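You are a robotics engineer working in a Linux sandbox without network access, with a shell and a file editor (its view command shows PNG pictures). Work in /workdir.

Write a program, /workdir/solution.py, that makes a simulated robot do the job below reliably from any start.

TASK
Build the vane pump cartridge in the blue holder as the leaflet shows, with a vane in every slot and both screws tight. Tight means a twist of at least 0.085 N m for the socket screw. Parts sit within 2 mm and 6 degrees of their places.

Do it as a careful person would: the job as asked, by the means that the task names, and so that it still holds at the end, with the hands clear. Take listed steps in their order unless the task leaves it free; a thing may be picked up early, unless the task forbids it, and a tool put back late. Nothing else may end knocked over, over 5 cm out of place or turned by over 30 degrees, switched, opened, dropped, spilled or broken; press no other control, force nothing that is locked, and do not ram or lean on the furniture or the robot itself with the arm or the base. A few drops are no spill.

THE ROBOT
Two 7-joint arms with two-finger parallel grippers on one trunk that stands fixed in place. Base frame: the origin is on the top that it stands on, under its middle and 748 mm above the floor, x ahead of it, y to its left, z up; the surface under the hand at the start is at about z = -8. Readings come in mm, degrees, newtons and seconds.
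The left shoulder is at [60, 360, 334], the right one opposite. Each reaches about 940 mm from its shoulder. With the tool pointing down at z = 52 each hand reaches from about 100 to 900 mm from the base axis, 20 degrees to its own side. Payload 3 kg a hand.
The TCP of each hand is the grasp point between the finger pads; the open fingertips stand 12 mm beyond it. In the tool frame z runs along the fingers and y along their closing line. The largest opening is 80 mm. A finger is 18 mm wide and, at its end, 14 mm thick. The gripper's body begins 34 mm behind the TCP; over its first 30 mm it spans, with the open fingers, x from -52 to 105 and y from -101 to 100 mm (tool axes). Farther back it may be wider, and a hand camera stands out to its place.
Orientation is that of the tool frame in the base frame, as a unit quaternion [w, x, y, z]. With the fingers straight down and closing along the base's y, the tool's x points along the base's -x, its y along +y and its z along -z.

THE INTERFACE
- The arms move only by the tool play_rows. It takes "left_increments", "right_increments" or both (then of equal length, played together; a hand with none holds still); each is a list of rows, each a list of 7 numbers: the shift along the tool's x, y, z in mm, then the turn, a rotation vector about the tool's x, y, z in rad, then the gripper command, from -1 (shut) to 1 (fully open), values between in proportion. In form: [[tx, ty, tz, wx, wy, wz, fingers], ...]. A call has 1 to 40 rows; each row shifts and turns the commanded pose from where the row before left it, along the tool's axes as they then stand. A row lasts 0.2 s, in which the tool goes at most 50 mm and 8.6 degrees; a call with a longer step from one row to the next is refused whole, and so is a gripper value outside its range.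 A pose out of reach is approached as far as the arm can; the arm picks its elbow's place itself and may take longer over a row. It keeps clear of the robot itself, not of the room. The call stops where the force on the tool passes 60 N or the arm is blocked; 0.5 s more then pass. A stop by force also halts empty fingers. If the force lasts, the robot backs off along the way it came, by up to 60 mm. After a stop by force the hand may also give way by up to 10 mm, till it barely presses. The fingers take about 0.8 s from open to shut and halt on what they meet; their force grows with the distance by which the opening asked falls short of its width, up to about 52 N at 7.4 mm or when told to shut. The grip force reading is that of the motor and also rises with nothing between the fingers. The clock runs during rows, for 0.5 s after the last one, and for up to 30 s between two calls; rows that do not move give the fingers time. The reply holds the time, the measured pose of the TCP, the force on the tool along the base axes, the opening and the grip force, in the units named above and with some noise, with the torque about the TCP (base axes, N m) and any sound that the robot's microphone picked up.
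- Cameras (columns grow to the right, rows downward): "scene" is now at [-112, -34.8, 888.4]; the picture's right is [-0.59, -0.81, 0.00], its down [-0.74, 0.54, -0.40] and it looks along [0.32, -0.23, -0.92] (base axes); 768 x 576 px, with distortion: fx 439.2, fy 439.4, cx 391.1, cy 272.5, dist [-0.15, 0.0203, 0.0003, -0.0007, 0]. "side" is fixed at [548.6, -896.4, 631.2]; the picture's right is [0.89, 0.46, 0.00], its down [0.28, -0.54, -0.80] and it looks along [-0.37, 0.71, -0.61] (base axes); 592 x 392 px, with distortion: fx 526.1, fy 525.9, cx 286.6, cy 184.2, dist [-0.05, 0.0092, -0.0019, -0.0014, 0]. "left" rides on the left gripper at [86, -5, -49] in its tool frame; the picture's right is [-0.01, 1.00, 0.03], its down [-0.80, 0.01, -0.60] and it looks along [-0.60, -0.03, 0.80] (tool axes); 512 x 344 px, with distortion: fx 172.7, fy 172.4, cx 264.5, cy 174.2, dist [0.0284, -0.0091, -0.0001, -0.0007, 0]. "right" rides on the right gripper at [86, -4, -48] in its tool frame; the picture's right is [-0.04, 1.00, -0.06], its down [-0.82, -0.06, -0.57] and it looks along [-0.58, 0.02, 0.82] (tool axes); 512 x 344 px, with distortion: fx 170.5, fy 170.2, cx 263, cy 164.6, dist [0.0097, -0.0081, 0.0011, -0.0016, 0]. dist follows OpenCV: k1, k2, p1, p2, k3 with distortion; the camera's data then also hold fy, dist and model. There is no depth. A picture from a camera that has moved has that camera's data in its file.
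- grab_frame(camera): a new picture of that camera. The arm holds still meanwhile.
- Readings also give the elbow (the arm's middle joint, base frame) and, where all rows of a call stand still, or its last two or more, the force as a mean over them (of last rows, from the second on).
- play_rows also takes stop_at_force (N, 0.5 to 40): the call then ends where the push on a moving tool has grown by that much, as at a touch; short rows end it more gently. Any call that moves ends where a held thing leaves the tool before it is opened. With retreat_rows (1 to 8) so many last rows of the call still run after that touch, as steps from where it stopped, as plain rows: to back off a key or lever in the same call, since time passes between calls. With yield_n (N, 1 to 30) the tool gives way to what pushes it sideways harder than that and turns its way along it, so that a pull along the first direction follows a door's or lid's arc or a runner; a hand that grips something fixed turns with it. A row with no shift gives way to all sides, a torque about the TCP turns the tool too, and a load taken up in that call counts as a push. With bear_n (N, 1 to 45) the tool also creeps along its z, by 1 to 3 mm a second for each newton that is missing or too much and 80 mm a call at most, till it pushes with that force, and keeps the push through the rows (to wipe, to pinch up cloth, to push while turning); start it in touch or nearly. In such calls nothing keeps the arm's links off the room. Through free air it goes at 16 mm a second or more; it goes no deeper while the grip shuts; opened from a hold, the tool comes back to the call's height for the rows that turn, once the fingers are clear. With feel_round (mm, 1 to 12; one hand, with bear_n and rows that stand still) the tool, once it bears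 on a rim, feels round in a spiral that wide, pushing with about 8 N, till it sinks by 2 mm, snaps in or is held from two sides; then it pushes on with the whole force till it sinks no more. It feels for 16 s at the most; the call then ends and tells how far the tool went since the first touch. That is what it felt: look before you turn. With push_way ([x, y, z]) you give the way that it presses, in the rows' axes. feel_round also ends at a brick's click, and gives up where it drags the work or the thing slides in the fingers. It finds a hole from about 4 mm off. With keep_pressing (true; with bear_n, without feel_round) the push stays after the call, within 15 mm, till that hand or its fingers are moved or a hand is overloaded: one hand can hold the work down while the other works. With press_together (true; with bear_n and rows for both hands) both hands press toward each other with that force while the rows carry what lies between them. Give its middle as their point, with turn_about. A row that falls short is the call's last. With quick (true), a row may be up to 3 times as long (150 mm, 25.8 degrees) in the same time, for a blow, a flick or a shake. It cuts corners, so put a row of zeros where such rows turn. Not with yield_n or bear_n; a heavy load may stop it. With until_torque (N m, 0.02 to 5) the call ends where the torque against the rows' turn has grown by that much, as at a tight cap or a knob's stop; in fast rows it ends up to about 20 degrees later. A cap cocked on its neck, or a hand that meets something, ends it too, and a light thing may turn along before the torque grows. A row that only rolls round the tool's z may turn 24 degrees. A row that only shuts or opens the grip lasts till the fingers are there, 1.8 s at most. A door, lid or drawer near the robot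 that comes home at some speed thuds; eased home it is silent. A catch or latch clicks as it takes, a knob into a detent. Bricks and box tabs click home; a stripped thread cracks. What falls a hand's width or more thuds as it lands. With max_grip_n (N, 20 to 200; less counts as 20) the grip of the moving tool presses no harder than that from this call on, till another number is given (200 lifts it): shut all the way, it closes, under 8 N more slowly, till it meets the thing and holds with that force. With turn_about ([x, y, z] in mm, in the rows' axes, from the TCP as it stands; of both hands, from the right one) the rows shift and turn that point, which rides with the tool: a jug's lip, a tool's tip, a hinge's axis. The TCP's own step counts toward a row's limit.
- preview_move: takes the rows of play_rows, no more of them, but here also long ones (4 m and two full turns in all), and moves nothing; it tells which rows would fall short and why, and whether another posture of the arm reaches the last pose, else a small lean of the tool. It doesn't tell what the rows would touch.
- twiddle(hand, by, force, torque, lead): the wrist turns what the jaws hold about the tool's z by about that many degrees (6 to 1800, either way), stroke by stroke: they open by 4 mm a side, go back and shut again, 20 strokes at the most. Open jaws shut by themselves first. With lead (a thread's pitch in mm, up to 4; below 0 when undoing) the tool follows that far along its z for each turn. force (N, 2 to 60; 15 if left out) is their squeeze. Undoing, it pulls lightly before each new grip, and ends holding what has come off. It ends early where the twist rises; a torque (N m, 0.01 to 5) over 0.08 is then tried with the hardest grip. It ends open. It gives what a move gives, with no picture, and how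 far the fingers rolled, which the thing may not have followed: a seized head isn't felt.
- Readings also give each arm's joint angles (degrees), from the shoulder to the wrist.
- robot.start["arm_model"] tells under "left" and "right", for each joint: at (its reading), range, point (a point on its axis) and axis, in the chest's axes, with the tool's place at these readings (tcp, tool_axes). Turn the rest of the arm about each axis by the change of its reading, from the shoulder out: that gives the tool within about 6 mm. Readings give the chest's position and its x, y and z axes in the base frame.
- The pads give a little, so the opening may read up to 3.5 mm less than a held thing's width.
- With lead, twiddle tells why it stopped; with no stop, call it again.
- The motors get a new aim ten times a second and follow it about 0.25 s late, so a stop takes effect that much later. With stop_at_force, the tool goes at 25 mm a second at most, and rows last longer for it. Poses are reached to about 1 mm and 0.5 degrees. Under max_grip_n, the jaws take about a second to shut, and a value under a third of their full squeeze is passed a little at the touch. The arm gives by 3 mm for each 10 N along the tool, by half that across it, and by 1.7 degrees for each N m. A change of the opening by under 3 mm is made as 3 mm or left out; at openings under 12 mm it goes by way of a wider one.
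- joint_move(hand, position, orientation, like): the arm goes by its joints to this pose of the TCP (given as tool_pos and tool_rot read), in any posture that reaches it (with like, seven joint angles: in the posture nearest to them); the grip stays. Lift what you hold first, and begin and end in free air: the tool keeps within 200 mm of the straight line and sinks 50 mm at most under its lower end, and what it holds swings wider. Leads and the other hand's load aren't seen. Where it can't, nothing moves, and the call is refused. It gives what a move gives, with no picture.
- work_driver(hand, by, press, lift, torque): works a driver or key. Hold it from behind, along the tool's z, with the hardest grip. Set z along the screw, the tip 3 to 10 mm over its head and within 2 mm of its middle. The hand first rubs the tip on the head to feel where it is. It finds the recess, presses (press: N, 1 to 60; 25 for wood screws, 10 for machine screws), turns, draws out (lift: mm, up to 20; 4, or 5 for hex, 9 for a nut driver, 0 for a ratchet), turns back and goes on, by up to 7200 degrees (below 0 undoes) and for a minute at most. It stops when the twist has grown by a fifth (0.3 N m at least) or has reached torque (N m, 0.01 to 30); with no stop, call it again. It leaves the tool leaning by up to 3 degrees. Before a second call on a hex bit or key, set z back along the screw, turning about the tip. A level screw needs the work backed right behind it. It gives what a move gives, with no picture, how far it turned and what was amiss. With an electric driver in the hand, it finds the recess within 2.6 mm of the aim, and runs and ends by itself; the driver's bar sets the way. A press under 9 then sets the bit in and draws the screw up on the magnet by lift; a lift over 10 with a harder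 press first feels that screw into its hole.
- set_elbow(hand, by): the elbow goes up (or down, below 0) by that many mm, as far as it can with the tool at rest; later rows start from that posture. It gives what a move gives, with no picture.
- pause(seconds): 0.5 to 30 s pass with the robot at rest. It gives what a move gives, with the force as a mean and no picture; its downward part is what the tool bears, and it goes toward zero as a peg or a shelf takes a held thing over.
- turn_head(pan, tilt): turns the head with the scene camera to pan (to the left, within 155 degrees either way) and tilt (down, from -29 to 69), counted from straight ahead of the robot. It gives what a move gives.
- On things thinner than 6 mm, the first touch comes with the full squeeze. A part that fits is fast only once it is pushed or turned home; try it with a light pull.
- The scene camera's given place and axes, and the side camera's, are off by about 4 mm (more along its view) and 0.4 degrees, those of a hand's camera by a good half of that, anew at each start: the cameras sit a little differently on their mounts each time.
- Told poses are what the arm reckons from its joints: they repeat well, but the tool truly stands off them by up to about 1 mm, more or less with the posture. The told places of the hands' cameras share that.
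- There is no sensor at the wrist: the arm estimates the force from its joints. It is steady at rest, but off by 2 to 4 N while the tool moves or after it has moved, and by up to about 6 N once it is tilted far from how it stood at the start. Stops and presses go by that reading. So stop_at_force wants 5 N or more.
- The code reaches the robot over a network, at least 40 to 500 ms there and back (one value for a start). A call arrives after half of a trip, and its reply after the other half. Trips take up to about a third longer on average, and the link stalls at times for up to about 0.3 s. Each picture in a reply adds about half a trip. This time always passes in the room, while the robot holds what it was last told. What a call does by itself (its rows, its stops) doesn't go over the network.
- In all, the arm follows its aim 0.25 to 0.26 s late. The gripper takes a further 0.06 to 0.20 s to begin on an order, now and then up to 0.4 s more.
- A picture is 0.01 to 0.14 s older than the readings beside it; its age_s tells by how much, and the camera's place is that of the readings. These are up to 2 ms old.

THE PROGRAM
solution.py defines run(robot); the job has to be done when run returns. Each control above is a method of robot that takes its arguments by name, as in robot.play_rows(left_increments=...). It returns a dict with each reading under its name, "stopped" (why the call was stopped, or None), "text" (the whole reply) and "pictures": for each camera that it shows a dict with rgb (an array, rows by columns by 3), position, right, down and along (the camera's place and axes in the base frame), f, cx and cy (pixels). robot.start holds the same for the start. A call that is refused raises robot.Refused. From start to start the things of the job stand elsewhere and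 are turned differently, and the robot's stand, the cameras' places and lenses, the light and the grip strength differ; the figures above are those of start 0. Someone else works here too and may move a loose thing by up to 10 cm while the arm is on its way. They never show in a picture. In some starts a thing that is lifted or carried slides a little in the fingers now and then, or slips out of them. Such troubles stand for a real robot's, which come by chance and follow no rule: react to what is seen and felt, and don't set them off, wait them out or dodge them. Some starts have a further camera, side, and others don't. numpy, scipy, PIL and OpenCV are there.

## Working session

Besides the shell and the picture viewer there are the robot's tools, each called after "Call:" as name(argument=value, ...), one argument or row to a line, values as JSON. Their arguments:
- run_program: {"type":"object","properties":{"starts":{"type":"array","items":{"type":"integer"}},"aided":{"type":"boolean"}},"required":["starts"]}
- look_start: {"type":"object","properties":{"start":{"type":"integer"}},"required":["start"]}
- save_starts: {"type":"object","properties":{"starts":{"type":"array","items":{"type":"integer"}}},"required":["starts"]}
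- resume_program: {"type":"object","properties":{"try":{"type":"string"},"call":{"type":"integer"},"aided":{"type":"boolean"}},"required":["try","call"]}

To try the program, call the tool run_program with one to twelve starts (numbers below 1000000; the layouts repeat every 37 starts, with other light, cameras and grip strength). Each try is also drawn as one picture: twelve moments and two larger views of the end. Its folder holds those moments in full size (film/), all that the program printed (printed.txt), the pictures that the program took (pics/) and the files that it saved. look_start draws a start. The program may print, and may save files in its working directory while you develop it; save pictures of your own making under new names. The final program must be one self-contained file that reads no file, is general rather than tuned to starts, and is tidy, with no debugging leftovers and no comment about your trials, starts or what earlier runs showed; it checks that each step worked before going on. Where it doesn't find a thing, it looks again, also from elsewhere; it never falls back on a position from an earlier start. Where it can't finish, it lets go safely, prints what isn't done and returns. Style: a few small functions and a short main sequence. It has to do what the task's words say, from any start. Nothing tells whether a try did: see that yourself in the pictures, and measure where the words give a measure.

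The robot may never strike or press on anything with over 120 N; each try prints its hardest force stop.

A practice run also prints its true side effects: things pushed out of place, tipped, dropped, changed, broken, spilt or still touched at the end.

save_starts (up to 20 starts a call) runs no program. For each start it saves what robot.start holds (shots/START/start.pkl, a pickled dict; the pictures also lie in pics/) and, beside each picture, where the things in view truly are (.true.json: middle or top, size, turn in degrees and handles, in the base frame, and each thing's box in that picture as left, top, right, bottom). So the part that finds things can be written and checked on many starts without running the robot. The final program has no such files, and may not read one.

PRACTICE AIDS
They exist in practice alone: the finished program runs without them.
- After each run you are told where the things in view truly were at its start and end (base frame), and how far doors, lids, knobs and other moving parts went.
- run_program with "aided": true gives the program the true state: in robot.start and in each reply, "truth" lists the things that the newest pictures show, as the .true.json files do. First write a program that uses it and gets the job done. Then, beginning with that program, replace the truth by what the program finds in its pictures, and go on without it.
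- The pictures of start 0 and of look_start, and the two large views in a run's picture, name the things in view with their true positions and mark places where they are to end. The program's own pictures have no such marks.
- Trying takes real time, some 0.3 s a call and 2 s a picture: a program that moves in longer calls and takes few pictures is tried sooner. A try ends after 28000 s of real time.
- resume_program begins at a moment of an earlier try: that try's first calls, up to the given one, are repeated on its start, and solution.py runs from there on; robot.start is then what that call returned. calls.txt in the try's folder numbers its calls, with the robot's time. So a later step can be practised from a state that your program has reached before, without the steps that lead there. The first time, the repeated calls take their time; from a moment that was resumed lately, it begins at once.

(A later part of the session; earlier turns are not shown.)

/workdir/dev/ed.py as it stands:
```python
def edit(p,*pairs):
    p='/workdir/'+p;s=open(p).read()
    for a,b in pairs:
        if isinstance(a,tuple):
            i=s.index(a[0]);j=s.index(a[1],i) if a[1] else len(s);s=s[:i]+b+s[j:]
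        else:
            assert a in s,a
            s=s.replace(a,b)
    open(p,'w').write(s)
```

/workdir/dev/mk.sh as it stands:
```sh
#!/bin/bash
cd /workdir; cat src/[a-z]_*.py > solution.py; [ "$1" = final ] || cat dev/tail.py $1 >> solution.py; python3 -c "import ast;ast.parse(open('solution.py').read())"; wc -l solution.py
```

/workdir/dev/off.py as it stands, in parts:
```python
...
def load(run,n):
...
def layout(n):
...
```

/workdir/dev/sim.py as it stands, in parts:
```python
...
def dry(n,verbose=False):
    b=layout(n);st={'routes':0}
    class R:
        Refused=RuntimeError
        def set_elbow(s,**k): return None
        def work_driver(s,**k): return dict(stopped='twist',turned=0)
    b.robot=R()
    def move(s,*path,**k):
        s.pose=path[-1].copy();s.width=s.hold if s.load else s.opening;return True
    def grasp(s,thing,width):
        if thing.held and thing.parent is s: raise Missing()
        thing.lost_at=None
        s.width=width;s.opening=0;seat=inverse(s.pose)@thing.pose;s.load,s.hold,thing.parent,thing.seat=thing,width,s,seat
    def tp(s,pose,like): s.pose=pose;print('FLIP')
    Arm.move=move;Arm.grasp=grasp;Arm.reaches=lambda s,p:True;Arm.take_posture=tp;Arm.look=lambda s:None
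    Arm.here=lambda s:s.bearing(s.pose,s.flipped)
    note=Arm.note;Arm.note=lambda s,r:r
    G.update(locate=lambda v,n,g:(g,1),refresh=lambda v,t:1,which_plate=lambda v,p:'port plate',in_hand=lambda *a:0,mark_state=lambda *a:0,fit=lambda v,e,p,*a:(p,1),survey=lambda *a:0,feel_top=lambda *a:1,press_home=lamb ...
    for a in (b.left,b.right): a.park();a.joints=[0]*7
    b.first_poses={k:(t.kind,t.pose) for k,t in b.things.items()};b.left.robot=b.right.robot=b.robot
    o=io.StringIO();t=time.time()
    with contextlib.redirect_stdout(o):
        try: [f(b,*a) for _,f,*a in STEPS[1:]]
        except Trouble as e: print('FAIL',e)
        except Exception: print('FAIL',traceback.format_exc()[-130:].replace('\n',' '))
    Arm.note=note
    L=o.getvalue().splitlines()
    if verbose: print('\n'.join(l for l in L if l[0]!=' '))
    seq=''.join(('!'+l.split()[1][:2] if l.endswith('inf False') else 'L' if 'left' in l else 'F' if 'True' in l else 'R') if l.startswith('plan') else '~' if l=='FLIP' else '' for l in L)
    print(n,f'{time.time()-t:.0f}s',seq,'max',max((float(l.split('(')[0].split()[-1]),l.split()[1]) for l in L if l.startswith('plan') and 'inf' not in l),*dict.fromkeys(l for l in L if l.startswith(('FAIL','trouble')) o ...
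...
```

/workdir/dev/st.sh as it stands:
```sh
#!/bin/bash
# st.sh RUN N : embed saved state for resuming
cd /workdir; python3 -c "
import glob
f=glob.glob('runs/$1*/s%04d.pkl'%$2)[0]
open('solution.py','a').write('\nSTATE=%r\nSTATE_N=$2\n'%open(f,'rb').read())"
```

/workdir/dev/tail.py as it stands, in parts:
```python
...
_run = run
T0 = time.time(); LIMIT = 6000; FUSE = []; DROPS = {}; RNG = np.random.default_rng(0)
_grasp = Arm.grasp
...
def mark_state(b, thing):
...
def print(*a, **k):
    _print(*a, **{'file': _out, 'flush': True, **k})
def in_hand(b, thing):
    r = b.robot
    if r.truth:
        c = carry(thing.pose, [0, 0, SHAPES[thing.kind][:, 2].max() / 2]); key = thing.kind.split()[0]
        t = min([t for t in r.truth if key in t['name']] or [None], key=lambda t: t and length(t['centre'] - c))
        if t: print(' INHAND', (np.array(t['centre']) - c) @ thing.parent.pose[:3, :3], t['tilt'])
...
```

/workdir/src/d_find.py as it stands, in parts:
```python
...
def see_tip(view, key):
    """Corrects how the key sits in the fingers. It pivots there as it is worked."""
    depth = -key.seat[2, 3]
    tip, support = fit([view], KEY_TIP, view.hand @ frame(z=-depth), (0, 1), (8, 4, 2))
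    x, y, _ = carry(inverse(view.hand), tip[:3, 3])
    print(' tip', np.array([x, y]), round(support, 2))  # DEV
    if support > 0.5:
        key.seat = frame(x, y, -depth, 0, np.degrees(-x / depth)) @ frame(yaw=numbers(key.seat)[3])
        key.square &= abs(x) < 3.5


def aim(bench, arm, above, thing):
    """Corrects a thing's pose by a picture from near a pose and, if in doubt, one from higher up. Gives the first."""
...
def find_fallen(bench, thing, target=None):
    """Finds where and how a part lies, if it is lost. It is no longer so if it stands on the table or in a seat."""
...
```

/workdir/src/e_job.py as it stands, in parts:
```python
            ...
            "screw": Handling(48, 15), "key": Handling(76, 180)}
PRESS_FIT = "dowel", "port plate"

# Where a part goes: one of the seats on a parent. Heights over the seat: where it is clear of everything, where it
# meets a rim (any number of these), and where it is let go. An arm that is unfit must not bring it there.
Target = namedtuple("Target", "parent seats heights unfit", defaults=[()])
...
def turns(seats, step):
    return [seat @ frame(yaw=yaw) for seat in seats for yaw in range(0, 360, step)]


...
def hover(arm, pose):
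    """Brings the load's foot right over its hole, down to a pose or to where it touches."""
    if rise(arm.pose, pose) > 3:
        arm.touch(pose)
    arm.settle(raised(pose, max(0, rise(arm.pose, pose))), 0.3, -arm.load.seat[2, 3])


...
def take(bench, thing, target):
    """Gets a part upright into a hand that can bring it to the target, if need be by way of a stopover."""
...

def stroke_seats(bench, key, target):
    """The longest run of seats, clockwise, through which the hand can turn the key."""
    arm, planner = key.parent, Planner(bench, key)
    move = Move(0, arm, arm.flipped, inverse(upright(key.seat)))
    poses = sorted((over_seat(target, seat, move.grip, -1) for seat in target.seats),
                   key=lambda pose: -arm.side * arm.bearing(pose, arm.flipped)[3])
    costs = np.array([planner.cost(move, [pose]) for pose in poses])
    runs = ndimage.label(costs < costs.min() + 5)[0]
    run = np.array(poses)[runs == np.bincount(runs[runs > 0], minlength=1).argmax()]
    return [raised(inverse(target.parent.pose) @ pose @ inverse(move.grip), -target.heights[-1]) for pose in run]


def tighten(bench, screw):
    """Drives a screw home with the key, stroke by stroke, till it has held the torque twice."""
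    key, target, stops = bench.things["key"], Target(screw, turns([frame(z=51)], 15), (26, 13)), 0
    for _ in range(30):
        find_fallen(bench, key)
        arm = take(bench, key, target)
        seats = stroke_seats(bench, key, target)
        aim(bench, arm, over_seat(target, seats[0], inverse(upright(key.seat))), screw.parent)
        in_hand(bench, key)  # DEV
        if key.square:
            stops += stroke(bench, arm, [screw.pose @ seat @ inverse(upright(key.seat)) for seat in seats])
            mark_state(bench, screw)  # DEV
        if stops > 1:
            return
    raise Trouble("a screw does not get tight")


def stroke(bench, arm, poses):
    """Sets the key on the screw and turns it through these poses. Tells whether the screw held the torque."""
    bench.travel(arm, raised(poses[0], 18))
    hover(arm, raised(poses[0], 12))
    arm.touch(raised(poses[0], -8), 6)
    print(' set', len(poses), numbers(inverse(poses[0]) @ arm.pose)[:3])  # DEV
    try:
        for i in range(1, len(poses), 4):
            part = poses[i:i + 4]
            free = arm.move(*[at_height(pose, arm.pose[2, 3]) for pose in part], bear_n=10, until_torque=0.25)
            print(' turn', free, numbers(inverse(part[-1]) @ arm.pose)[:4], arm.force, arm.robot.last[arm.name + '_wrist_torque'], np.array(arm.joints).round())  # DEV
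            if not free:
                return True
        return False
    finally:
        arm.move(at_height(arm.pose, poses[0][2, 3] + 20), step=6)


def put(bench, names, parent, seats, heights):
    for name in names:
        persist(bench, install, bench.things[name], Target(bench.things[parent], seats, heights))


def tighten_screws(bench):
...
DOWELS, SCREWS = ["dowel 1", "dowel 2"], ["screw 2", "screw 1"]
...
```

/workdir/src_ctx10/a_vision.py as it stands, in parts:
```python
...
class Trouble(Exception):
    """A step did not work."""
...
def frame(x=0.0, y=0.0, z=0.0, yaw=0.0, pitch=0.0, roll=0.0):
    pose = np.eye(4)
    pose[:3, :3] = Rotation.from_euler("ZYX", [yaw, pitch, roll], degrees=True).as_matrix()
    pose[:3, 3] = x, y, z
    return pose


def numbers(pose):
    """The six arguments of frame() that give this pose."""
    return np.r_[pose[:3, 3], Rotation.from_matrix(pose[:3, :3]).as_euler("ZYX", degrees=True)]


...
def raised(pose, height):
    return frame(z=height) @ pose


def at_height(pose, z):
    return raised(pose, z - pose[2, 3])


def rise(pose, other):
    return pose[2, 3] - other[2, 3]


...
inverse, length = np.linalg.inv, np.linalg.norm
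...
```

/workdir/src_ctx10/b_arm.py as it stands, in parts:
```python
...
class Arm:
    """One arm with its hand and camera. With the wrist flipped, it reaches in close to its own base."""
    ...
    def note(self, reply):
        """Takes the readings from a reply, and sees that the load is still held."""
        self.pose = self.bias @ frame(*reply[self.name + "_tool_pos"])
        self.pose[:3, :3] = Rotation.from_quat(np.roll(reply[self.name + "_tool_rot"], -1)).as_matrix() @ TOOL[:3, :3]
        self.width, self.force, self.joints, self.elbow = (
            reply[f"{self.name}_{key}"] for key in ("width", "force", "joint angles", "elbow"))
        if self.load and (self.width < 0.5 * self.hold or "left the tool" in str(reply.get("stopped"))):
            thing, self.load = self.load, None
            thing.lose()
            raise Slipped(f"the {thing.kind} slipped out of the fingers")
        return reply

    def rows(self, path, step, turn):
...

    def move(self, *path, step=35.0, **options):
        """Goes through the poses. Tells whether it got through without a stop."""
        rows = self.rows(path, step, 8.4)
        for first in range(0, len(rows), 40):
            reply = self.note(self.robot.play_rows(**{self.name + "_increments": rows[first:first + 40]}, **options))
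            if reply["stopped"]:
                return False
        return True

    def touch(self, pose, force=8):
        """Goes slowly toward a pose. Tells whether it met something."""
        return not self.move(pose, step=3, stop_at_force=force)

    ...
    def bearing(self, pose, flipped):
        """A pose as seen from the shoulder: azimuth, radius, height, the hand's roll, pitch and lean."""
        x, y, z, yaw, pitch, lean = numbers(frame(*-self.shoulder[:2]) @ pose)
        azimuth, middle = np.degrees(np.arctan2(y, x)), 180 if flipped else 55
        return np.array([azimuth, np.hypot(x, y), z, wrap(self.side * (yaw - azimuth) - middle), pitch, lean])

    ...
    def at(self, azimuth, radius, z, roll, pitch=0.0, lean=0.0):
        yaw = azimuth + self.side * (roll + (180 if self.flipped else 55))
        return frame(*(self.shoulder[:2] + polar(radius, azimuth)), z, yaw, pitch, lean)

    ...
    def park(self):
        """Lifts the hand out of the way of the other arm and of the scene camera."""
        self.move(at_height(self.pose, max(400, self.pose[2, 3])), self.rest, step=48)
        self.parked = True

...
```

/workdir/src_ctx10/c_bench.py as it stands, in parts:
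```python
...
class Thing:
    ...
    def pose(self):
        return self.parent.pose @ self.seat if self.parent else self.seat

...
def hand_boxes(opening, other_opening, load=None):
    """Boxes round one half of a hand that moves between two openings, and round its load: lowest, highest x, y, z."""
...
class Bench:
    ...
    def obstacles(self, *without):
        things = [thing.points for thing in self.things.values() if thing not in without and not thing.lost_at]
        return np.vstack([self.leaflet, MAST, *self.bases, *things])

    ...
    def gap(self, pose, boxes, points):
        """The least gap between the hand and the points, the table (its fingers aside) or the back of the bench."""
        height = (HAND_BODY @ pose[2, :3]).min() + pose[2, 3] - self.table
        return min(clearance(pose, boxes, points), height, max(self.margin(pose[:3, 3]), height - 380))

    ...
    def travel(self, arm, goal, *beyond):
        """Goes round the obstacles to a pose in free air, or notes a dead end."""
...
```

```bash
cd /workdir && grep -E "until_torque" runs/054_start145/log.txt | sed -n '4,6p' | cut -c1-520; cat > dev/x4.py <<'EOF'
def stroke(bench, arm, poses):
    bench.travel(arm, raised(poses[0], 18))
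    hover(arm, raised(poses[0], 12))
    arm.touch(raised(poses[0], -8), 6)
    print(' set', len(poses), numbers(inverse(poses[0]) @ arm.pose)[:3])
    tip = arm.load.seat[:2, 3]
    poses = [p @ frame(*tip * np.clip((i - 4) / 4, 0, 1)) for i, p in enumerate(poses)]
    try:
        free = arm.move(*[at_height(pose, arm.pose[2, 3]) for pose in poses[1:]], bear_n=8, until_torque=0.5)
        print(' turn', free, numbers(inverse(poses[-1]) @ arm.pose)[:4], arm.force, arm.robot.last[arm.name + '_wrist_torque'][2], arm.width)
        if not free:
            for i in range(10):
                arm.move(arm.pose @ frame(yaw=-3))
                print('  more', numbers(inverse(poses[-1]) @ arm.pose)[2:4], arm.robot.last[arm.name + '_wrist_torque'][2], arm.width)
                if arm.robot.last[arm.name + '_wrist_torque'][2] > 2.5: break
        return 2 * (not free)
    finally:
        arm.move(at_height(arm.pose, poses[0][2, 3] + 20), step=6)
EOF
dev/mk.sh dev/x4.py && dev/st.sh 053_start145 468
```

```text
490 656.6 play_rows {'right_increments': 8, 'bear_n': 10, 'until_torque': 0.25} [339.8, -213.1, 141.5] [1.0, 1.6, 10.3] 15.6 [-22.4, -28.1, 62.7, 168.2, 46.3, 34.7, 36.9] {} 
503 675.4 play_rows {'right_increments': 8, 'bear_n': 10, 'until_torque': 0.25} [341.7, -212.9, 141.7] [-0.7, 0.6, 1.6] 15.6 [3.0, -17.9, 30.3, 170.2, 20.2, 27.0, -162.6] {'stopped': 'stopped in row 4 (right hand): the torque grew by the amount asked; the commanded pose is now the measured one'} 
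516 688.6 play_rows {'right_increments': 8, 'bear_n': 10, 'until_torque': 0.25} [342.6, -213.7, 141.6] [-5.3, 1.7, 10.7] 15.6 [-3.7, -19.0, 38.1, 169.7, 25.8, 28.1, -130.1] {} 
1962 solution.py
```

Call:
resume_program(
  try="053_start145",
  call=468,
  aided=true,
)

```text
start 145: the program ran to its end; ended at 1179 s after 304 calls; force stops 0; side effects: none; picture: runs/055_start145/film.png
truly, at the start (base frame, mm): notched port plate middle [263.0, -403.0, 4.0], turned 20.0 degrees; slotted rotor middle [138.0, -201.0, 9.0], turned -141.0 degrees; cam ring middle [165.0, -102.0, 9.0], turned 169.0 degrees; hubbed pressure plate middle [241.0, -262.0, 10.0], turned -1.0 degrees; vane middle [367.0, -310.0, 14.0], turned -158.0 degrees; vane middle [380.0, -344.0, 14.0], turned -158.0 degrees; vane middle [394.0, -377.0, 14.0], turned -154.0 degrees; vane middle [407.0, -410.0, 14.0], turned -158.0 degrees; vane middle [400.0, -297.0, 14.0], turned -158.0 degrees; vane middle [414.0, -330.0, 14.0], turned -158.0 degrees; vane middle [427.0, -364.0, 14.0], turned 25.0 degrees; vane middle [441.0, -397.0, 14.0], turned -158.0 degrees; dowel pin middle [452.0, -247.0, 25.0], turned 116.0 degrees; dowel pin middle [486.0, -252.0, 25.0], turned 91.0 degrees; socket screw middle [519.0, -256.0, 27.0], turned 35.0 degrees; socket screw middle [553.0, -261.0, 27.0], turned -29.0 degrees
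truly, at the end (base frame, mm): notched port plate middle [322.0, -197.0, 25.0], turned -82.0 degrees; cam ring middle [322.0, -198.0, 44.0], turned 97.0 degrees; hubbed pressure plate middle [322.0, -199.0, 69.0], turned -83.0 degrees; socket screw middle [325.0, -222.0, 47.0], turned 143.0 degrees
```

```bash
cd /workdir && grep -v "mark" runs/055_start145/out.txt | sed -E 's/ +/ /g' | tr '\n' ' ' | sed 's/#/\n#/g' | cut -c1-520 | head -60
```

```text
plan key 1.0 ('right', False, [0.0, 0.0, 0.0, 0.0]) 
#471 locate pin block 0.71 0.76 moved [-0.7 -0. 0.8 0. ]  held 15.6 [-0.1 -0.1 0.1 0. ] 
#480 tip [1.3 0.2] 0.85  INHAND [-0.2 1.2 0.3] 1  set 17 [ 0. -0.1 2. ]  turn True [0.5 0.7 1.1 0. ] [-3.8, -0.9, 8.5] 0.13 15.6  TRUE 491 [ 0.2 -0.8] 5.3 0 
#495 tip [1.9 0.7] 0.85  INHAND [-0.5 0.3 1.1] 1  set 17 [ 0.6 -0.1 3.3]  turn True [0.2 0.8 0.1 0.2] [-3.0, -1.9, 9.2] 0.0 15.6  TRUE 506 [ 1.2 -0.7] 4.3 0 
#510 tip [1.6 0.4] 0.86  INHAND [-0.3 0.8 0.6] 0  set 17 [0.8 0. 3.2]  turn True [ 0.3 0.7 -0.6 -0.2] [-2.9, 0.8, 6.6] 0.19 15.6  TRUE 518 [ 1.1 -0.8] 4.3 0 
#522 tip [1.6 0.6] 0.86  INHAND [-0.7 0.9 1.2] 0  set 17 [ 0.1 -0.5 -0.2]  turn True [ 0.6 0.3 -1.3 -0.3] [0.2, 1.6, 4.5] -0.04 15.6  TRUE 528 [ 1.3 -0.6] 3.3 0 
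#532 tip [2.1 0.4] 0.86  INHAND [-0.9 0.9 1.1] 1  set 17 [ 1.1 -0. -1.1]  turn True [-0.3 1. -2.1 -0. ] [-2.2, 1.2, 6.5] 0.09 15.6  TRUE 540 [ 1.4 -0.6] 2.3 0 
#544 tip [2.4 0.5] 0.85  INHAND [-0.4 -0. 1.6] 1  set 17 [-0.5 -0.2 1.8]  turn True [-0.4 0. 0.1 0.3] [-1.4, 2.9, 6.5] 0.06 15.6  TRUE 555 [ 1. -0.8] 2.3 0 
#559 tip [2.5 0.2] 0.85  INHAND [-1.1 0.6 1.6] 1  set 17 [ 0.7 0.1 -0. ]  turn True [-0.2 0.8 -0.6 -0. ] [-3.5, 2.7, 7.4] -0.01 15.6  TRUE 568 [ 0.8 -0.9] 1.3 0 
#572 tip [3.1 0.4] 0.85  INHAND [-1.2 0.8 1.3] 1  set 17 [-1. -0.3 0.5]  turn True [-0.3 0.2 -1.1 0.2] [-1.7, 3.5, 6.9] 0.06 15.6  TRUE 579 [ 0.7 -0.9] 1.3 0 
#583 tip [2.7 0.5] 0.86  INHAND [-0.7 1.1 0.9] 1  set 17 [-0.4 -0.7 0.1]  turn True [ 0.3 0.1 -4.2 -0.3] [-0.5, 0.6, 8.7] 0.09 15.6  TRUE 590 [ 0.1 -0.7] 0.3 0 
#594 tip [2.4 0.4] 0.86  INHAND [-1.1 0.3 1.1] 1  set 17 [-1.4 -0.3 -0.3]  turn True [ 0.1 1. -2.2 0.2] [0.4, -1.1, 6.0] -0.08 15.6  TRUE 600 [ 0.9 -0.6] 0.3 0 
#604 tip [2.3 0.3] 0.86  INHAND [-0.7 1.2 0.9] 1  set 17 [-0.6 0. -0.7]  turn False [-0.3 -0.3 -5. 30.5] [-0.3, -0.6, 1.1] 0.0 15.6  more [-5. 28.6] 0.4 15.6  more [-5. 25.6] 0.57 15.8  more [-5. 22.1] 0.76 15.8  more [-5. 18.8] 0.7 15.8  more [-4.8 15.9] 0.67 16.1  more [-4.6 12.7] 0.61 16.1  more [-4.3 10. ] 0.66 16.1  more [-4.2 6.8] 0.8 16.1  more [-4.2 3.7] 0.8 16.1  more [-4.2 1. ] 0.88 16.1  TRUE 622 [-1.5 -2.6] 8.3 3 
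#626 tip [2.3 0.6] 0.86  INHAND [-1. 0.7 0.4] 1  set 17 [ 0.7 -0. 13.7]  turn True [-0.2 1.1 10.2 -0.1] [-2.4, -2.3, 10.7] -0.01 15.6  TRUE 636 [1.6 0.9] 14.3 3 
#640 tip [2.4 0.7] 0.87  INHAND [-0.3 1.2 0.4] 1  set 17 [-0.1 0.1 10.5]  turn True [-0. 1.1 9.6 0.4] [-2.2, 1.0, 8.0] 0.1 15.6  TRUE 650 [1.5 0.7] 14.3 3 
#654 tip [2.6 0.5] 0.86  INHAND [-0.1 0.3 1. ] 1  set 17 [ 0.2 -0.1 9.8]  turn True [ 0.2 1.1 8.9 -0. ] [-3.2, -1.9, 6.2] -0.08 15.6  TRUE 660 [2.5 0.4] 13.3 3 
#664 tip [2.5 0.4] 0.86  INHAND [-0.3 1.2 1.1] 1  set 17 [-0.4 0.2 9.2]  turn True [-0.1 0.5 8.4 -0.3] [-2.3, 3.3, 5.4] -0.1 15.6  TRUE 671 [1.5 0.6] 12.3 3 
#675 tip [2.8 0.4] 0.86  INHAND [-0.4 1.3 0.8] 1  set 17 [-0.2 -0.6 8.6]  turn True [0.7 0.7 7.5 0. ] [-4.3, 1.3, 6.4] 0.05 15.6  TRUE 683 [2.7 0.7] 12.3 3 
#687 tip [3. 0.5] 0.86  INHAND [-0.2 1.1 1.3] 2  set 17 [ 0.4 -0.1 7.9]  turn True [-0.1 1.1 6.7 -0.1] [-3.6, -0.1, 7.7] -0.07 15.6  TRUE 694 [2.4 0.8] 11.3 3 
#698 tip [2.6 0.4] 0.86  INHAND [-0.4 0.2 0.8] 1  set 17 [ 0. -0.2 7.2]  turn True [-0.1 1.5 6.1 0.2] [-1.8, -0.5, 8.4] 0.0 15.6  TRUE 704 [2.5 0.8] 10.3 3 
#708 tip [2.8 0.5] 0.85  INHAND [0.2 0.7 1.2] 1  set 17 [-0.1 -0. 6.5]  turn True [0.6 0.6 5.5 0.2] [-2.9, 2.1, 5.8] 0.09 15.6  TRUE 714 [2.4 0.7] 10.3 3 
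#718 tip [2.7 0.7] 0.85  INHAND [-1.2 0.5 1.3] 1  set 17 [-0.6 0.1 5.9]  turn True [ 0.1 1.2 4.7 -0.1] [-1.1, -0.9, 8.4] 0.04 15.6  TRUE 726 [2.8 0.8] 9.3 3 
#730 tip [2.9 0.4] 0.86  INHAND [-0.5 0.5 0.9] 1  set 17 [-0. -0.1 4.9]  turn False [ 2.8 2.8 4.6 162.9] [2.0, 0.2, 1.4] 0.06 15.6  more [ 4.8 159.9] 0.36 15.6  more [ 4.8 157.5] 0.47 15.6  more [ 5. 154.2] 0.51 15.6  more [ 5. 151.4] 0.52 15.6  more [ 5.1 148.6] 0.56 15.6  more [ 5.1 145.3] 0.64 15.6  more [ 5.1 142.5] 0.63 15.6  more [ 5.2 139.8] 0.68 15.8  more [ 5.2 136.6] 0.59 15.8  more [ 5.3 133.7] 0.57 15.8  TRUE 750 [13.4 6.8] 11.3 4 
#754 tip [ 4.2 -4.9] 0.86  locate pin block 0.84 0.85 moved [ 0.2 -0. 0.9 0. ]  INHAND [-2.9 2.6 0.6] 4  down 22 [-1. -0.9 0.5 -0.2]  top 1.3459663294113824  TRUE 769 [-3. -3.5] -0.7 4 calls 772 cpu 5 
```

```bash
cd /workdir/dev
cat > e1.py <<'EOF'
from ed import edit
edit('src/e_job.py',
 (('def stroke_seats(','def put(bench'), '''def tighten(bench, screw):
    """Drives a screw home with the key, stroke by stroke. A key that has tilted in the fingers is taken anew."""
    key, target = bench.things["key"], Target(screw, turns([frame(z=51)], 15), (26, 13))
    for _ in range(25):
        find_fallen(bench, key)
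        arm = take(bench, key, target)
        aim(bench, arm, raised(stroke_poses(arm, screw)[0], 26), screw.parent)
        in_hand(bench, key)  # DEV
        mark_state(bench, screw)  # DEV
        if key.square and stroke(bench, arm, stroke_poses(arm, screw)):
            return
    raise Trouble("a screw does not get tight")


def stroke_poses(arm, screw):
    """A clockwise roll of the hand on a screw: first about the key's tip, then, to centre that, about its own axis."""
    *tip, depth = -arm.load.seat[:3, 3]
    place = arm.bearing(raised(screw.pose, 51 + depth), arm.flipped)[:3]
    return [arm.at(*place, arm.side * roll) @ frame(*np.multiply(tip, np.clip(roll / 60, 0, 1)))
            for roll in range(120, -121, -30)]


def stroke(bench, arm, poses):
    """Sets the key on a screw and turns it slowly through the poses. Tells whether the screw is tight."""
    bench.travel(arm, raised(poses[0], 20))
    try:
        hover(arm, raised(poses[0], 11))
        arm.touch(raised(poses[0], -8), 6)
        for pose in poses[1:]:
            free = arm.move(at_height(pose, arm.pose[2, 3]), turn=3.1, bear_n=8, until_torque=TIGHT)
            print('' if free else ' STOP', round(rise(arm.pose, pose), 1), arm.twist, end=';')  # DEV
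            if (not free or arm.twist > TIGHT / 2) and holds(arm):
                return True
        return False
    finally:
        print()  # DEV
        arm.move(at_height(arm.pose, poses[0][2, 3] + 26), step=6)


def holds(arm):
    """Turns on in small steps, and tells whether the twist reaches its mark and stays there."""
    for _ in range(5):
        arm.move(arm.pose @ frame(yaw=-1.5))
        print(' n', arm.twist, end='')  # DEV
        if arm.twist > TIGHT:
            arm.note(arm.robot.pause(seconds=1))
            print(' p', arm.twist, end='')  # DEV
            if arm.twist > 0.8 * TIGHT:
                return True
    return False


'''),
 ('PRESS_FIT = "dowel", "port plate"\n','PRESS_FIT = "dowel", "port plate"\nTIGHT = 0.27  # N m: well over what a screw needs, and well under what lifts the cartridge off the holder\'s pin\n'),
)
edit('src/d_find.py',('abs(x) < 3.5','length([x, y]) < 4.5'))
edit('src/b_arm.py',('def move(self, *path, step=35.0, **options):','def move(self, *path, step=35.0, turn=8.4, **options):'),
 ('self.rows(path, step, 8.4)','self.rows(path, step, turn)'),
 ('''        self.width, self.force, self.joints, self.elbow = (
            reply[f"{self.name}_{key}"] for key in ("width", "force", "joint angles", "elbow"))''',
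 '''        self.width, self.force, (_, _, self.twist), self.joints, self.elbow = (
            reply[f"{self.name}_{key}"] for key in ("width", "force", "wrist_torque", "joint angles", "elbow"))'''))
EOF
python3 e1.py && cd .. && dev/mk.sh && dev/st.sh 053_start145 468
```

```text
1950 solution.py
```

Call:
resume_program(
  try="053_start145",
  call=468,
  aided=true,
)

```text
start 145: the program ran to its end; ended at 1645 s after 573 calls; force stops 0; side effects: none; picture: runs/056_start145/film.png
truly, at the start (base frame, mm): notched port plate middle [263.0, -403.0, 4.0], turned 20.0 degrees; slotted rotor middle [138.0, -201.0, 9.0], turned -141.0 degrees; cam ring middle [165.0, -102.0, 9.0], turned 169.0 degrees; hubbed pressure plate middle [241.0, -262.0, 10.0], turned -1.0 degrees; vane middle [367.0, -310.0, 14.0], turned -158.0 degrees; vane middle [380.0, -344.0, 14.0], turned -158.0 degrees; vane middle [394.0, -377.0, 14.0], turned -154.0 degrees; vane middle [407.0, -410.0, 14.0], turned -158.0 degrees; vane middle [400.0, -297.0, 14.0], turned -158.0 degrees; vane middle [414.0, -330.0, 14.0], turned -158.0 degrees; vane middle [427.0, -364.0, 14.0], turned 25.0 degrees; vane middle [441.0, -397.0, 14.0], turned -158.0 degrees; dowel pin middle [452.0, -247.0, 25.0], turned 116.0 degrees; dowel pin middle [486.0, -252.0, 25.0], turned 91.0 degrees; socket screw middle [519.0, -256.0, 27.0], turned 35.0 degrees; socket screw middle [553.0, -261.0, 27.0], turned -29.0 degrees
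truly, at the end (base frame, mm): notched port plate middle [322.0, -198.0, 16.0], turned -40.0 degrees; cam ring middle [322.0, -197.0, 35.0], turned 140.0 degrees; hubbed pressure plate middle [322.0, -197.0, 60.0], turned -41.0 degrees; socket screw middle [341.0, -213.0, 39.0], turned -102.0 degrees
```

```bash
cd /workdir && grep -v "mark\|INHAND" runs/056_start145/out.txt | sed -E 's/ +/ /g' | tr '\n' ' ' | sed 's/#/\n#/g; s/ 0\./ ./g; s/-0\./-./g' | cut -c1-330 | head -36
```

```text
plan key 1.0 ('right', False, [0.0, .0, .0, .0]) 
#471 locate pin block .71 .76 moved [-.7 -.2 .8 . ]  held 15.6 [-.1 . -.3 -.1] 
#481 tip [ 1.8 -.1] .85  TRUE 481 [ . -.1] 6.3 0  5.4 -.16; 5.2 -.09; 5.4 -.11; 5.3 -.1; 4.0 -.05; 3.9 .1; 3.8 -.01; 3.8 .09; 
#498 tip [1.3 .1] .85  TRUE 498 [0.6 .3] 5.3 0  3.9 .07; 3.9 -.02; 3.7 -.04; 3.7 .16; n .17 n .18 n .07 n .13 n .07 3.6 .07; 3.2 .13; 3.1 .05; 2.9 .07; 
#520 tip [2.8 .5] .85  TRUE 520 [0.1 .3] 5.3 0  .6 .02; .6 -.11; .5 -.03; .2 -.02; .1 .06; -.1 -.1; STOP -.3 .17; n .23 n .12 n .12 n .16 n .13 -.5 .13; 
#541 tip [1.9 .8] .82  TRUE 541 [0.2 .4] 4.3 0  3.6 .01; 3.6 .1; 3.4 -.15; STOP -.5 .17; n .13 n .16 n .1 n .11 n .12 -.4 .09; -.4 .12; -.8 .12; -1.0 .03; 
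#565 tip [1.7 .3] .83  TRUE 565 [-.2 .2] 4.3 0  -.7 -.02; -.8 -.02; STOP -.9 .05; n .03 n .09 n .06 n .09 n .11 -1.1 .18; n .15 n .16 n .11 n .1 n .1 -1.2 .01; -1.3 -.12; -1.6 -.17; STOP -1.4 .06; n .02 n -.01 n -.02 n .02 n -.01 
#600 tip [1.9 .6] .85  TRUE 600 [ .1 -.4] 3.3 0  -1.3 -.07; -1.5 .13; -1.6 .06; -1.7 .01; -1.9 -.08; -2.1 -.13; -2.2 -.09; -2.3 -.1; 
#618 tip [2.1 .6] .83  TRUE 618 [ .2 -.2] 2.3 0  .7 -.02; .6 .03; .3 .05; .2 -.08; .2 .09; .3 .19; n .1 n .13 n .09 n .11 n .12 .1 -.13; -2.6 -.04; 
#642 tip [2.1 .8] .84  TRUE 642 [-. -.5] 2.3 0  -2.6 -.25; STOP -2.5 .06; n -.03 n .0 n -.01 n -.01 n -.02 -2.7 .1; -2.5 .03; -2.7 .03; -2.8 .07; -3.0 -.16; -3.5 .02; 
#667 tip [1.8 .7] .85  TRUE 667 [ . -.2] 1.3 0  .5 .15; n .08 n .11 n .13 n .01 n -.05 .5 -.06; -3.1 .06; -3.3 .17; n .12 n .1 n .12 n .06 n .01 -3.3 .0; -3.4 -.01; -3.6 .03; -3.7 -.1; 
#697 tip [1.7 .4] .82  TRUE 697 [ .1 -. ] 1.3 0  -.1 .04; .0 -.05; -.4 .01; -3.8 -.07; -4.0 .1; -4.1 -.04; -4.2 .05; -4.3 -.02; 
#715 tip [1.6 1.1] .84  TRUE 715 [ .2 -.4] .3 0  -4.2 -.09; -4.4 -.02; -4.5 .06; -4.4 -.03; -4.5 .07; STOP -4.5 .16; n .38 p .36 
#733 tip [2.6 .5] .86  TRUE 733 [0.2 .2] 6.3 0  1.6 .01; 1.3 -.14; 1.0 -.13; 1.1 -.01; 1.0 .09; .8 -.03; .7 -.09; .5 -.02; 
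#753 tip [1.9 .3] .86  TRUE 753 [0.4 .1] 5.3 0  3.3 -.08; 3.3 -.03; 3.2 -.01; 3.2 .15; n .22 n .2 n .2 n .17 n .22 3.1 .14; n .05 n .09 n .09 n .12 n .06 3.0 -.09; 2.9 -.07; 2.9 -.04; 
#780 tip [2.2 .1] .86  TRUE 780 [0.2 .5] 5.3 0  4.0 -.02; 4.0 -.02; 3.9 -.17; .2 .02; -.1 .03; -.2 .03; -.3 -.05; -.3 .08; 
#804 tip [2.2 .3] .84  TRUE 804 [-.1 -.1] 4.3 0  3.5 .0; 3.5 .11; 3.5 .06; 2.1 .11; 2.0 .06; 1.9 -.05; 1.8 .08; 1.6 .14; n .11 n .18 n .12 n .14 n .08 
#832 tip [2.1 .3] .85  TRUE 832 [-.2 -. ] 4.3 0  3.0 -.11; STOP 3.1 .16; n .12 n .12 n .14 n .08 n .07 3.0 .06; 1.9 -.01; 1.7 -.11; 1.6 -.14; -1.1 -.02; -1.3 .07; 
#858 tip [2. .4] .85  TRUE 858 [0.2 .2] 3.3 0  2.8 -.08; 2.6 -.1; STOP 2.5 .21; n .15 n .13 n .07 n .07 n .02 -1.5 .08; -1.6 -.09; -1.7 -.07; -1.5 .09; -1.7 .09; 
#883 tip [2. .6] .86  TRUE 883 [-.3 .5] 3.3 0  2.2 .03; 2.0 .01; 1.9 .05; -1.8 .02; -1.9 .03; -2.1 -.06; -2.2 -.14; -2.4 -.31; 
#907 tip [2. .5] .85  TRUE 907 [-.5 .3] 2.3 0  1.6 -.05; 1.4 -.01; 1.4 -.03; -2.0 .02; -2.1 -.2; -2.2 .0; -2.6 .03; -3.0 .03; 
#929 tip [1.7 .3] .84  TRUE 929 [-.3 .5] 2.3 0  1.2 -.07; 1.1 .03; 1.1 -.15; -2.8 -.16; -2.9 -.07; -3.1 .08; -3.2 -.06; -3.4 -.12; 
#947 tip [1.6 .6] .84  TRUE 947 [-.5 .4] 1.3 0  -3.1 .06; -3.1 -.06; -3.0 -.06; -3.3 -.01; -3.4 .14; n .08 n .01 n .0 n .01 n -.09 -3.6 .04; -3.7 .12; -3.8 -.11; 
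#974 tip [1.7 1. ] .86  TRUE 974 [ 1. -.4] 1.3 0  .3 .04; .3 .19; n .2 n .14 n .14 n .11 n .03 -3.6 -.06; -3.9 .07; -4.0 .21; n .15 n .09 n .18 n .16 n .22 -4.1 .13; -4.0 -.07; -4.0 .15; n .11 n .05 n .06 n .1 n .02 
#1009 tip [1.9 .6] .87  TRUE 1009 [ 1. -.1] .3 0  -3.8 -.09; -4.0 .0; -4.1 .01; -4.4 .03; STOP -4.3 .25; n .36 p .34 
#1026 tip [ 3.1 -. ] .85  locate pin block .84 .86 moved [0. .1 .6 . ]  down 22 [ .8 .5 -.8 .1]  top 1.245966329411388  TRUE 1038 [ 1.2 -1.4] -1.7 2 calls 1041 cpu 7 
```

```bash
cd /workdir/dev && cat > e1.py <<'EOF'
from ed import edit
edit('src/e_job.py',
 (('def holds(arm):','def put(bench'), '''def holds(arm):
    """Eases the key off, as the twist's reading drifts, then turns it on in small steps. Tells if the screw resists."""
    arm.move(arm.pose @ frame(yaw=4))
    slack = arm.twist
    print(' s', arm.twist, end='')  # DEV
    for _ in range(6):
        arm.move(arm.pose @ frame(yaw=-1.5))
        print(' n', arm.twist, end='')  # DEV
        if arm.twist > slack + TIGHT:
            return True
    return False


'''),
 ('and holds(arm):','and holds(arm) and holds(arm):'),
 ('TIGHT = 0.27','TIGHT = 0.25'))
edit('dev/sim.py',("G.update(","G.update(see_tip=lambda *a:0,holds=lambda a:1,"),
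 ("b=layout(n);","b=layout(n);b.leaflet_foot=frame(2000,0,0,-90) if b.leaflet_foot is None else b.leaflet_foot;"),
 ("a.park();a.joints=[0]*7","a.park();a.joints=[0]*7;a.twist=1"),
 ("    Arm.note=note\n","""    Arm.note=note
    g=min(b.gap(raised(b.things[s].pose,51+70)@frame(yaw=y),hand_boxes(16,16),b.obstacles(b.things['key'])) for s in SCREWS for y in range(0,360,15))
    if g<29: print('FAIL gap',g)
"""))
EOF
python3 e1.py && cd .. && dev/mk.sh && dev/simall.sh "FAIL|trouble" 20; wc -l /tmp/sim_?.txt
```

```text
1950 solution.py
FAIL gap 9.52535523342786
  19 /tmp/sim_0.txt
  19 /tmp/sim_a.txt
  19 /tmp/sim_b.txt
  57 total
```

```bash
cd /workdir && cat /tmp/sim_a.txt /tmp/sim_b.txt | cut -c1-130; cat dev/off.py | head -50
```

```text
0 153s LLL!roLLLRF~FFFFFFFL~!scRLL!keRLR max (15.5, 'vane') roomy [-18.   9.   0.   0.] 14
1 11s LLRLLLLLLLLLLLLLRRR max (9.3, 'vane') roomy [-66.  46.   0.  -0.] 12
2 7s RRRRRLLLLLLLLLLLRRR max (8.8, 'port') roomy [18. 36.  0.  0.] 8
3 2s LLLRLLLLLLLLLRRLR max (10.1, 'pressure')
4 17s RRR!roRRRLLLLLLLLLLLRLL max (11.1, 'rotor') roomy [ 36. -12.   0.  20.] 12
5 2s LLLRLRRRRRRRLLLLR max (7.7, 'screw')
6 2s RRRRRLLLLLLLLRRLL max (7.3, 'pressure')
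7 10s LLLLLRRRRRRLLRRLLLR max (11.4, 'port') roomy [ 18. -33.   0. -20.] 9
8 2s RRRRRLLLLLLLLRRLL max (8.7, 'vane')
9 4s LLL!roLLLRRRRRRRRLLLR max (10.4, 'vane')
10 7s RRRRRLLLLLLLLLLLRLL max (10.3, 'pressure') roomy [ 21. -39.   0.  40.] 8
11 2s LLLLLRRRRLLLLLLLR max (8.9, 'vane')
12 6s LLLL!caRRRRRRRRLRLRLR max (8.7, 'cam')
13 1s RRRRRLLLLLLLLLRLL max (9.5, 'vane')
14 5s LLLLLLLLLLLLLLLRLLL max (10.1, 'vane') roomy [ -8. -36.   0. -20.] 9
15 19s LLLLLRRRRRRRRRRLRLR max (11.8, 'vane') roomy [-46.  76.   0.  60.] 10
16 7s LLLRRLLLLLLLLLLLRRR max (9.6, 'vane') roomy [58. -9.  0. 40.] 10
17 9s LLLRRLLLLLLLLLLLRLL max (11.8, 'vane') roomy [-17. -54.   0. -20.] 10
18 3s LLLLLLLLLLLLLLRRR max (10.8, 'vane')
19 8s LLLLLLLLLLLLLLLLRLL max (7.7, 'port') roomy [35. -4.  0. 40.] 8
20 3s RRRLLLLLLLLLLLRLL max (10.3, 'vane')
21 8s RRR!roRRRLLLLLLLLLLLRLL max (8.7, 'vane') roomy [10. -4.  0. 20.] 8
FAIL gap 9.52535523342786
22 18s LLL!roLLLLLLLLLLLLLLF~!scR~L!keRLR max (26.8, 'screw') roomy [120.   2.   0.   0.] 16
23 16s LLLRRLLLLLLLLLLLRLL max (10.0, 'port') roomy [ 17. -22.   0.  20.] 11
24 2s LLLLLRRRRRLLLLRRR max (10.2, 'screw')
25 10s RLLLLLLLLLLLLLLLLLR max (9.5, 'vane') roomy [100.  -7.   0.   0.] 12
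26 7s !poRRRRRRLLLLLLLLLLLRLL max (9.5, 'vane') roomy [  3. -59.   0.  20.] 8
27 11s LLLLLRRRRRLLLRLLRLR max (9.8, 'vane') roomy [ 20.  11.   0. -40.] 10
28 9s LLLLLLLLLLLLLLLLRLR max (17.2, 'screw') roomy [ 73. -33.   0.  -0.] 11
29 2s LLLLLRRLLLLLLLLLL max (10.4, 'vane')
30 7s LLLLLLLLLLLLLLLRLLL max (10.2, 'vane') roomy [ 44.  29.   0. -40.] 13
31 3s LLLLLLLLLLLLLLLLLLL max (8.8, 'vane') roomy [-82. -33.   0.  20.] 13
32 24s LLLLRRRRRLLLLRRLLLR max (9.3, 'vane') roomy [ 45. -62.   0. -20.] 12
33 51s LLL!roLLF~FFL~LLLLLLLLL max (23.7, 'cam')
34 2s LLLLLRRRRRRLLLRRR max (15.1, 'port')
35 9s LLLLRLLLLLLLLLLLRLL max (9.5, 'vane') roomy [ 14. -54.   0.  40.] 8
36 4s RRRRRLLLLLLLLLLLLLL max (9.5, 'vane') roomy [ 21. -39.   0.  40.] 8
# offline: load src + a saved state
import glob,pickle,sys,json,time
exec(''.join(open(f).read() for f in sorted(glob.glob('/workdir/src/[a-z]_*.py'))))
np.set_printoptions(suppress=True,precision=1,linewidth=170)
class Mock:
    Refused=RuntimeError
    def __init__(s,n): s.start=pickle.load(open(f'/workdir/shots/{n%37}/start.pkl','rb'))
def load(run,n):
    f=glob.glob(f'/workdir/runs/{run}*/s{n:04d}.pkl')[0]
    b=Bench(Mock(int(f.split('start')[1].split('/')[0])));d=pickle.load(open(f,'rb'))
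    vars(b).update(d['bench'],first_view=View.__new__(View));vars(b.first_view).update(d['bench'].get('first_view',{}))
    for a in (b.left,b.right): vars(a).update(d['arms'][a.name])
    b.things={k:Thing(t['kind'],t['seat']) for k,t in d['things'].items()}
    stock(b.things)
    for k,t in d['things'].items(): vars(b.things[k]).update(t,parent=dict(b.things,left=b.left,right=b.right).get(t['parent']))
    for t in b.things.values():
        if vars(t).pop('fallen', 0): t.lose()
    for a in (b.left,b.right): a.load=b.things.get(a.load)
    return b
TN={'port plate':'notched port plate','pressure plate':'hubbed pressure plate','cam ring':'cam ring','rotor':'slotted rotor'}
def layout(n):
    b=Bench(Mock(n));lf,found=pickle.load(open(f'/workdir/shots/{n}/coarse.pkl','rb'));T=json.load(open(f'/workdir/shots/{n}/all.json'))
    b.table=z=[t for t in T if t['name']=='cam ring'][0]['foot_top_z'][0]
    if lf:
        leaflet,width=lf;b.leaflet_foot=leaflet;b.leaflet = carry(leaflet, [width * ([u, 0, 0] + v * LEAFLET_UP) for u in np.linspace(-0.52, 0.52, 22) for v in np.linspace(0, 1.03, 16)])
    th=b.things
    for k,P in found.items(): th[k]=Thing(k,at_height(P,z))
    for k,v in TN.items():
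        t=[t for t in T if t['name']==v][0];th[k].seat=frame(*t['centre'][:2],z,t['yaw'])
    V=[t for t in T if t['name']=='vane']
    if len(V)==8: th['vane block'].seat=frame(*np.mean([t['centre'][:2] for t in V],0),z,V[0]['yaw']-90)
    D=np.mean([t['centre'][:2] for t in T if t['name']=='dowel pin'],0);S=np.mean([t['centre'][:2] for t in T if t['name']=='socket screw'],0)
    u=unit(S-D)
    if (th['pin block'].seat[:2,0]@u)<0: th['pin block'].seat=th['pin block'].seat@frame(yaw=180)
    stock(th)
    return b
def LV(f):
    r=pickle.load(open(f,'rb'));p=list(r['pictures'].values())[0];v=View(p);v.rgb=p['rgb'];v.r=r;v.camera=r['camera'];v.hand=r['hand'];v.width=r['width'];return v
```

```bash
cd /workdir && ls runs/056_start145 | grep -v "^[sv][0-9]"; cat runs/056_start145/printed.txt | head -5; sed -i 's/LIMIT = 6000/LIMIT = 9000/' dev/tail.py; dev/mk.sh; df -h /workdir | tail -1
```

```text
calls.txt
film
film.png
log.txt
out.txt
pics
printed.txt
solution.py
1950 solution.py
/dev/vda        252G   13G   69G  16% /
```

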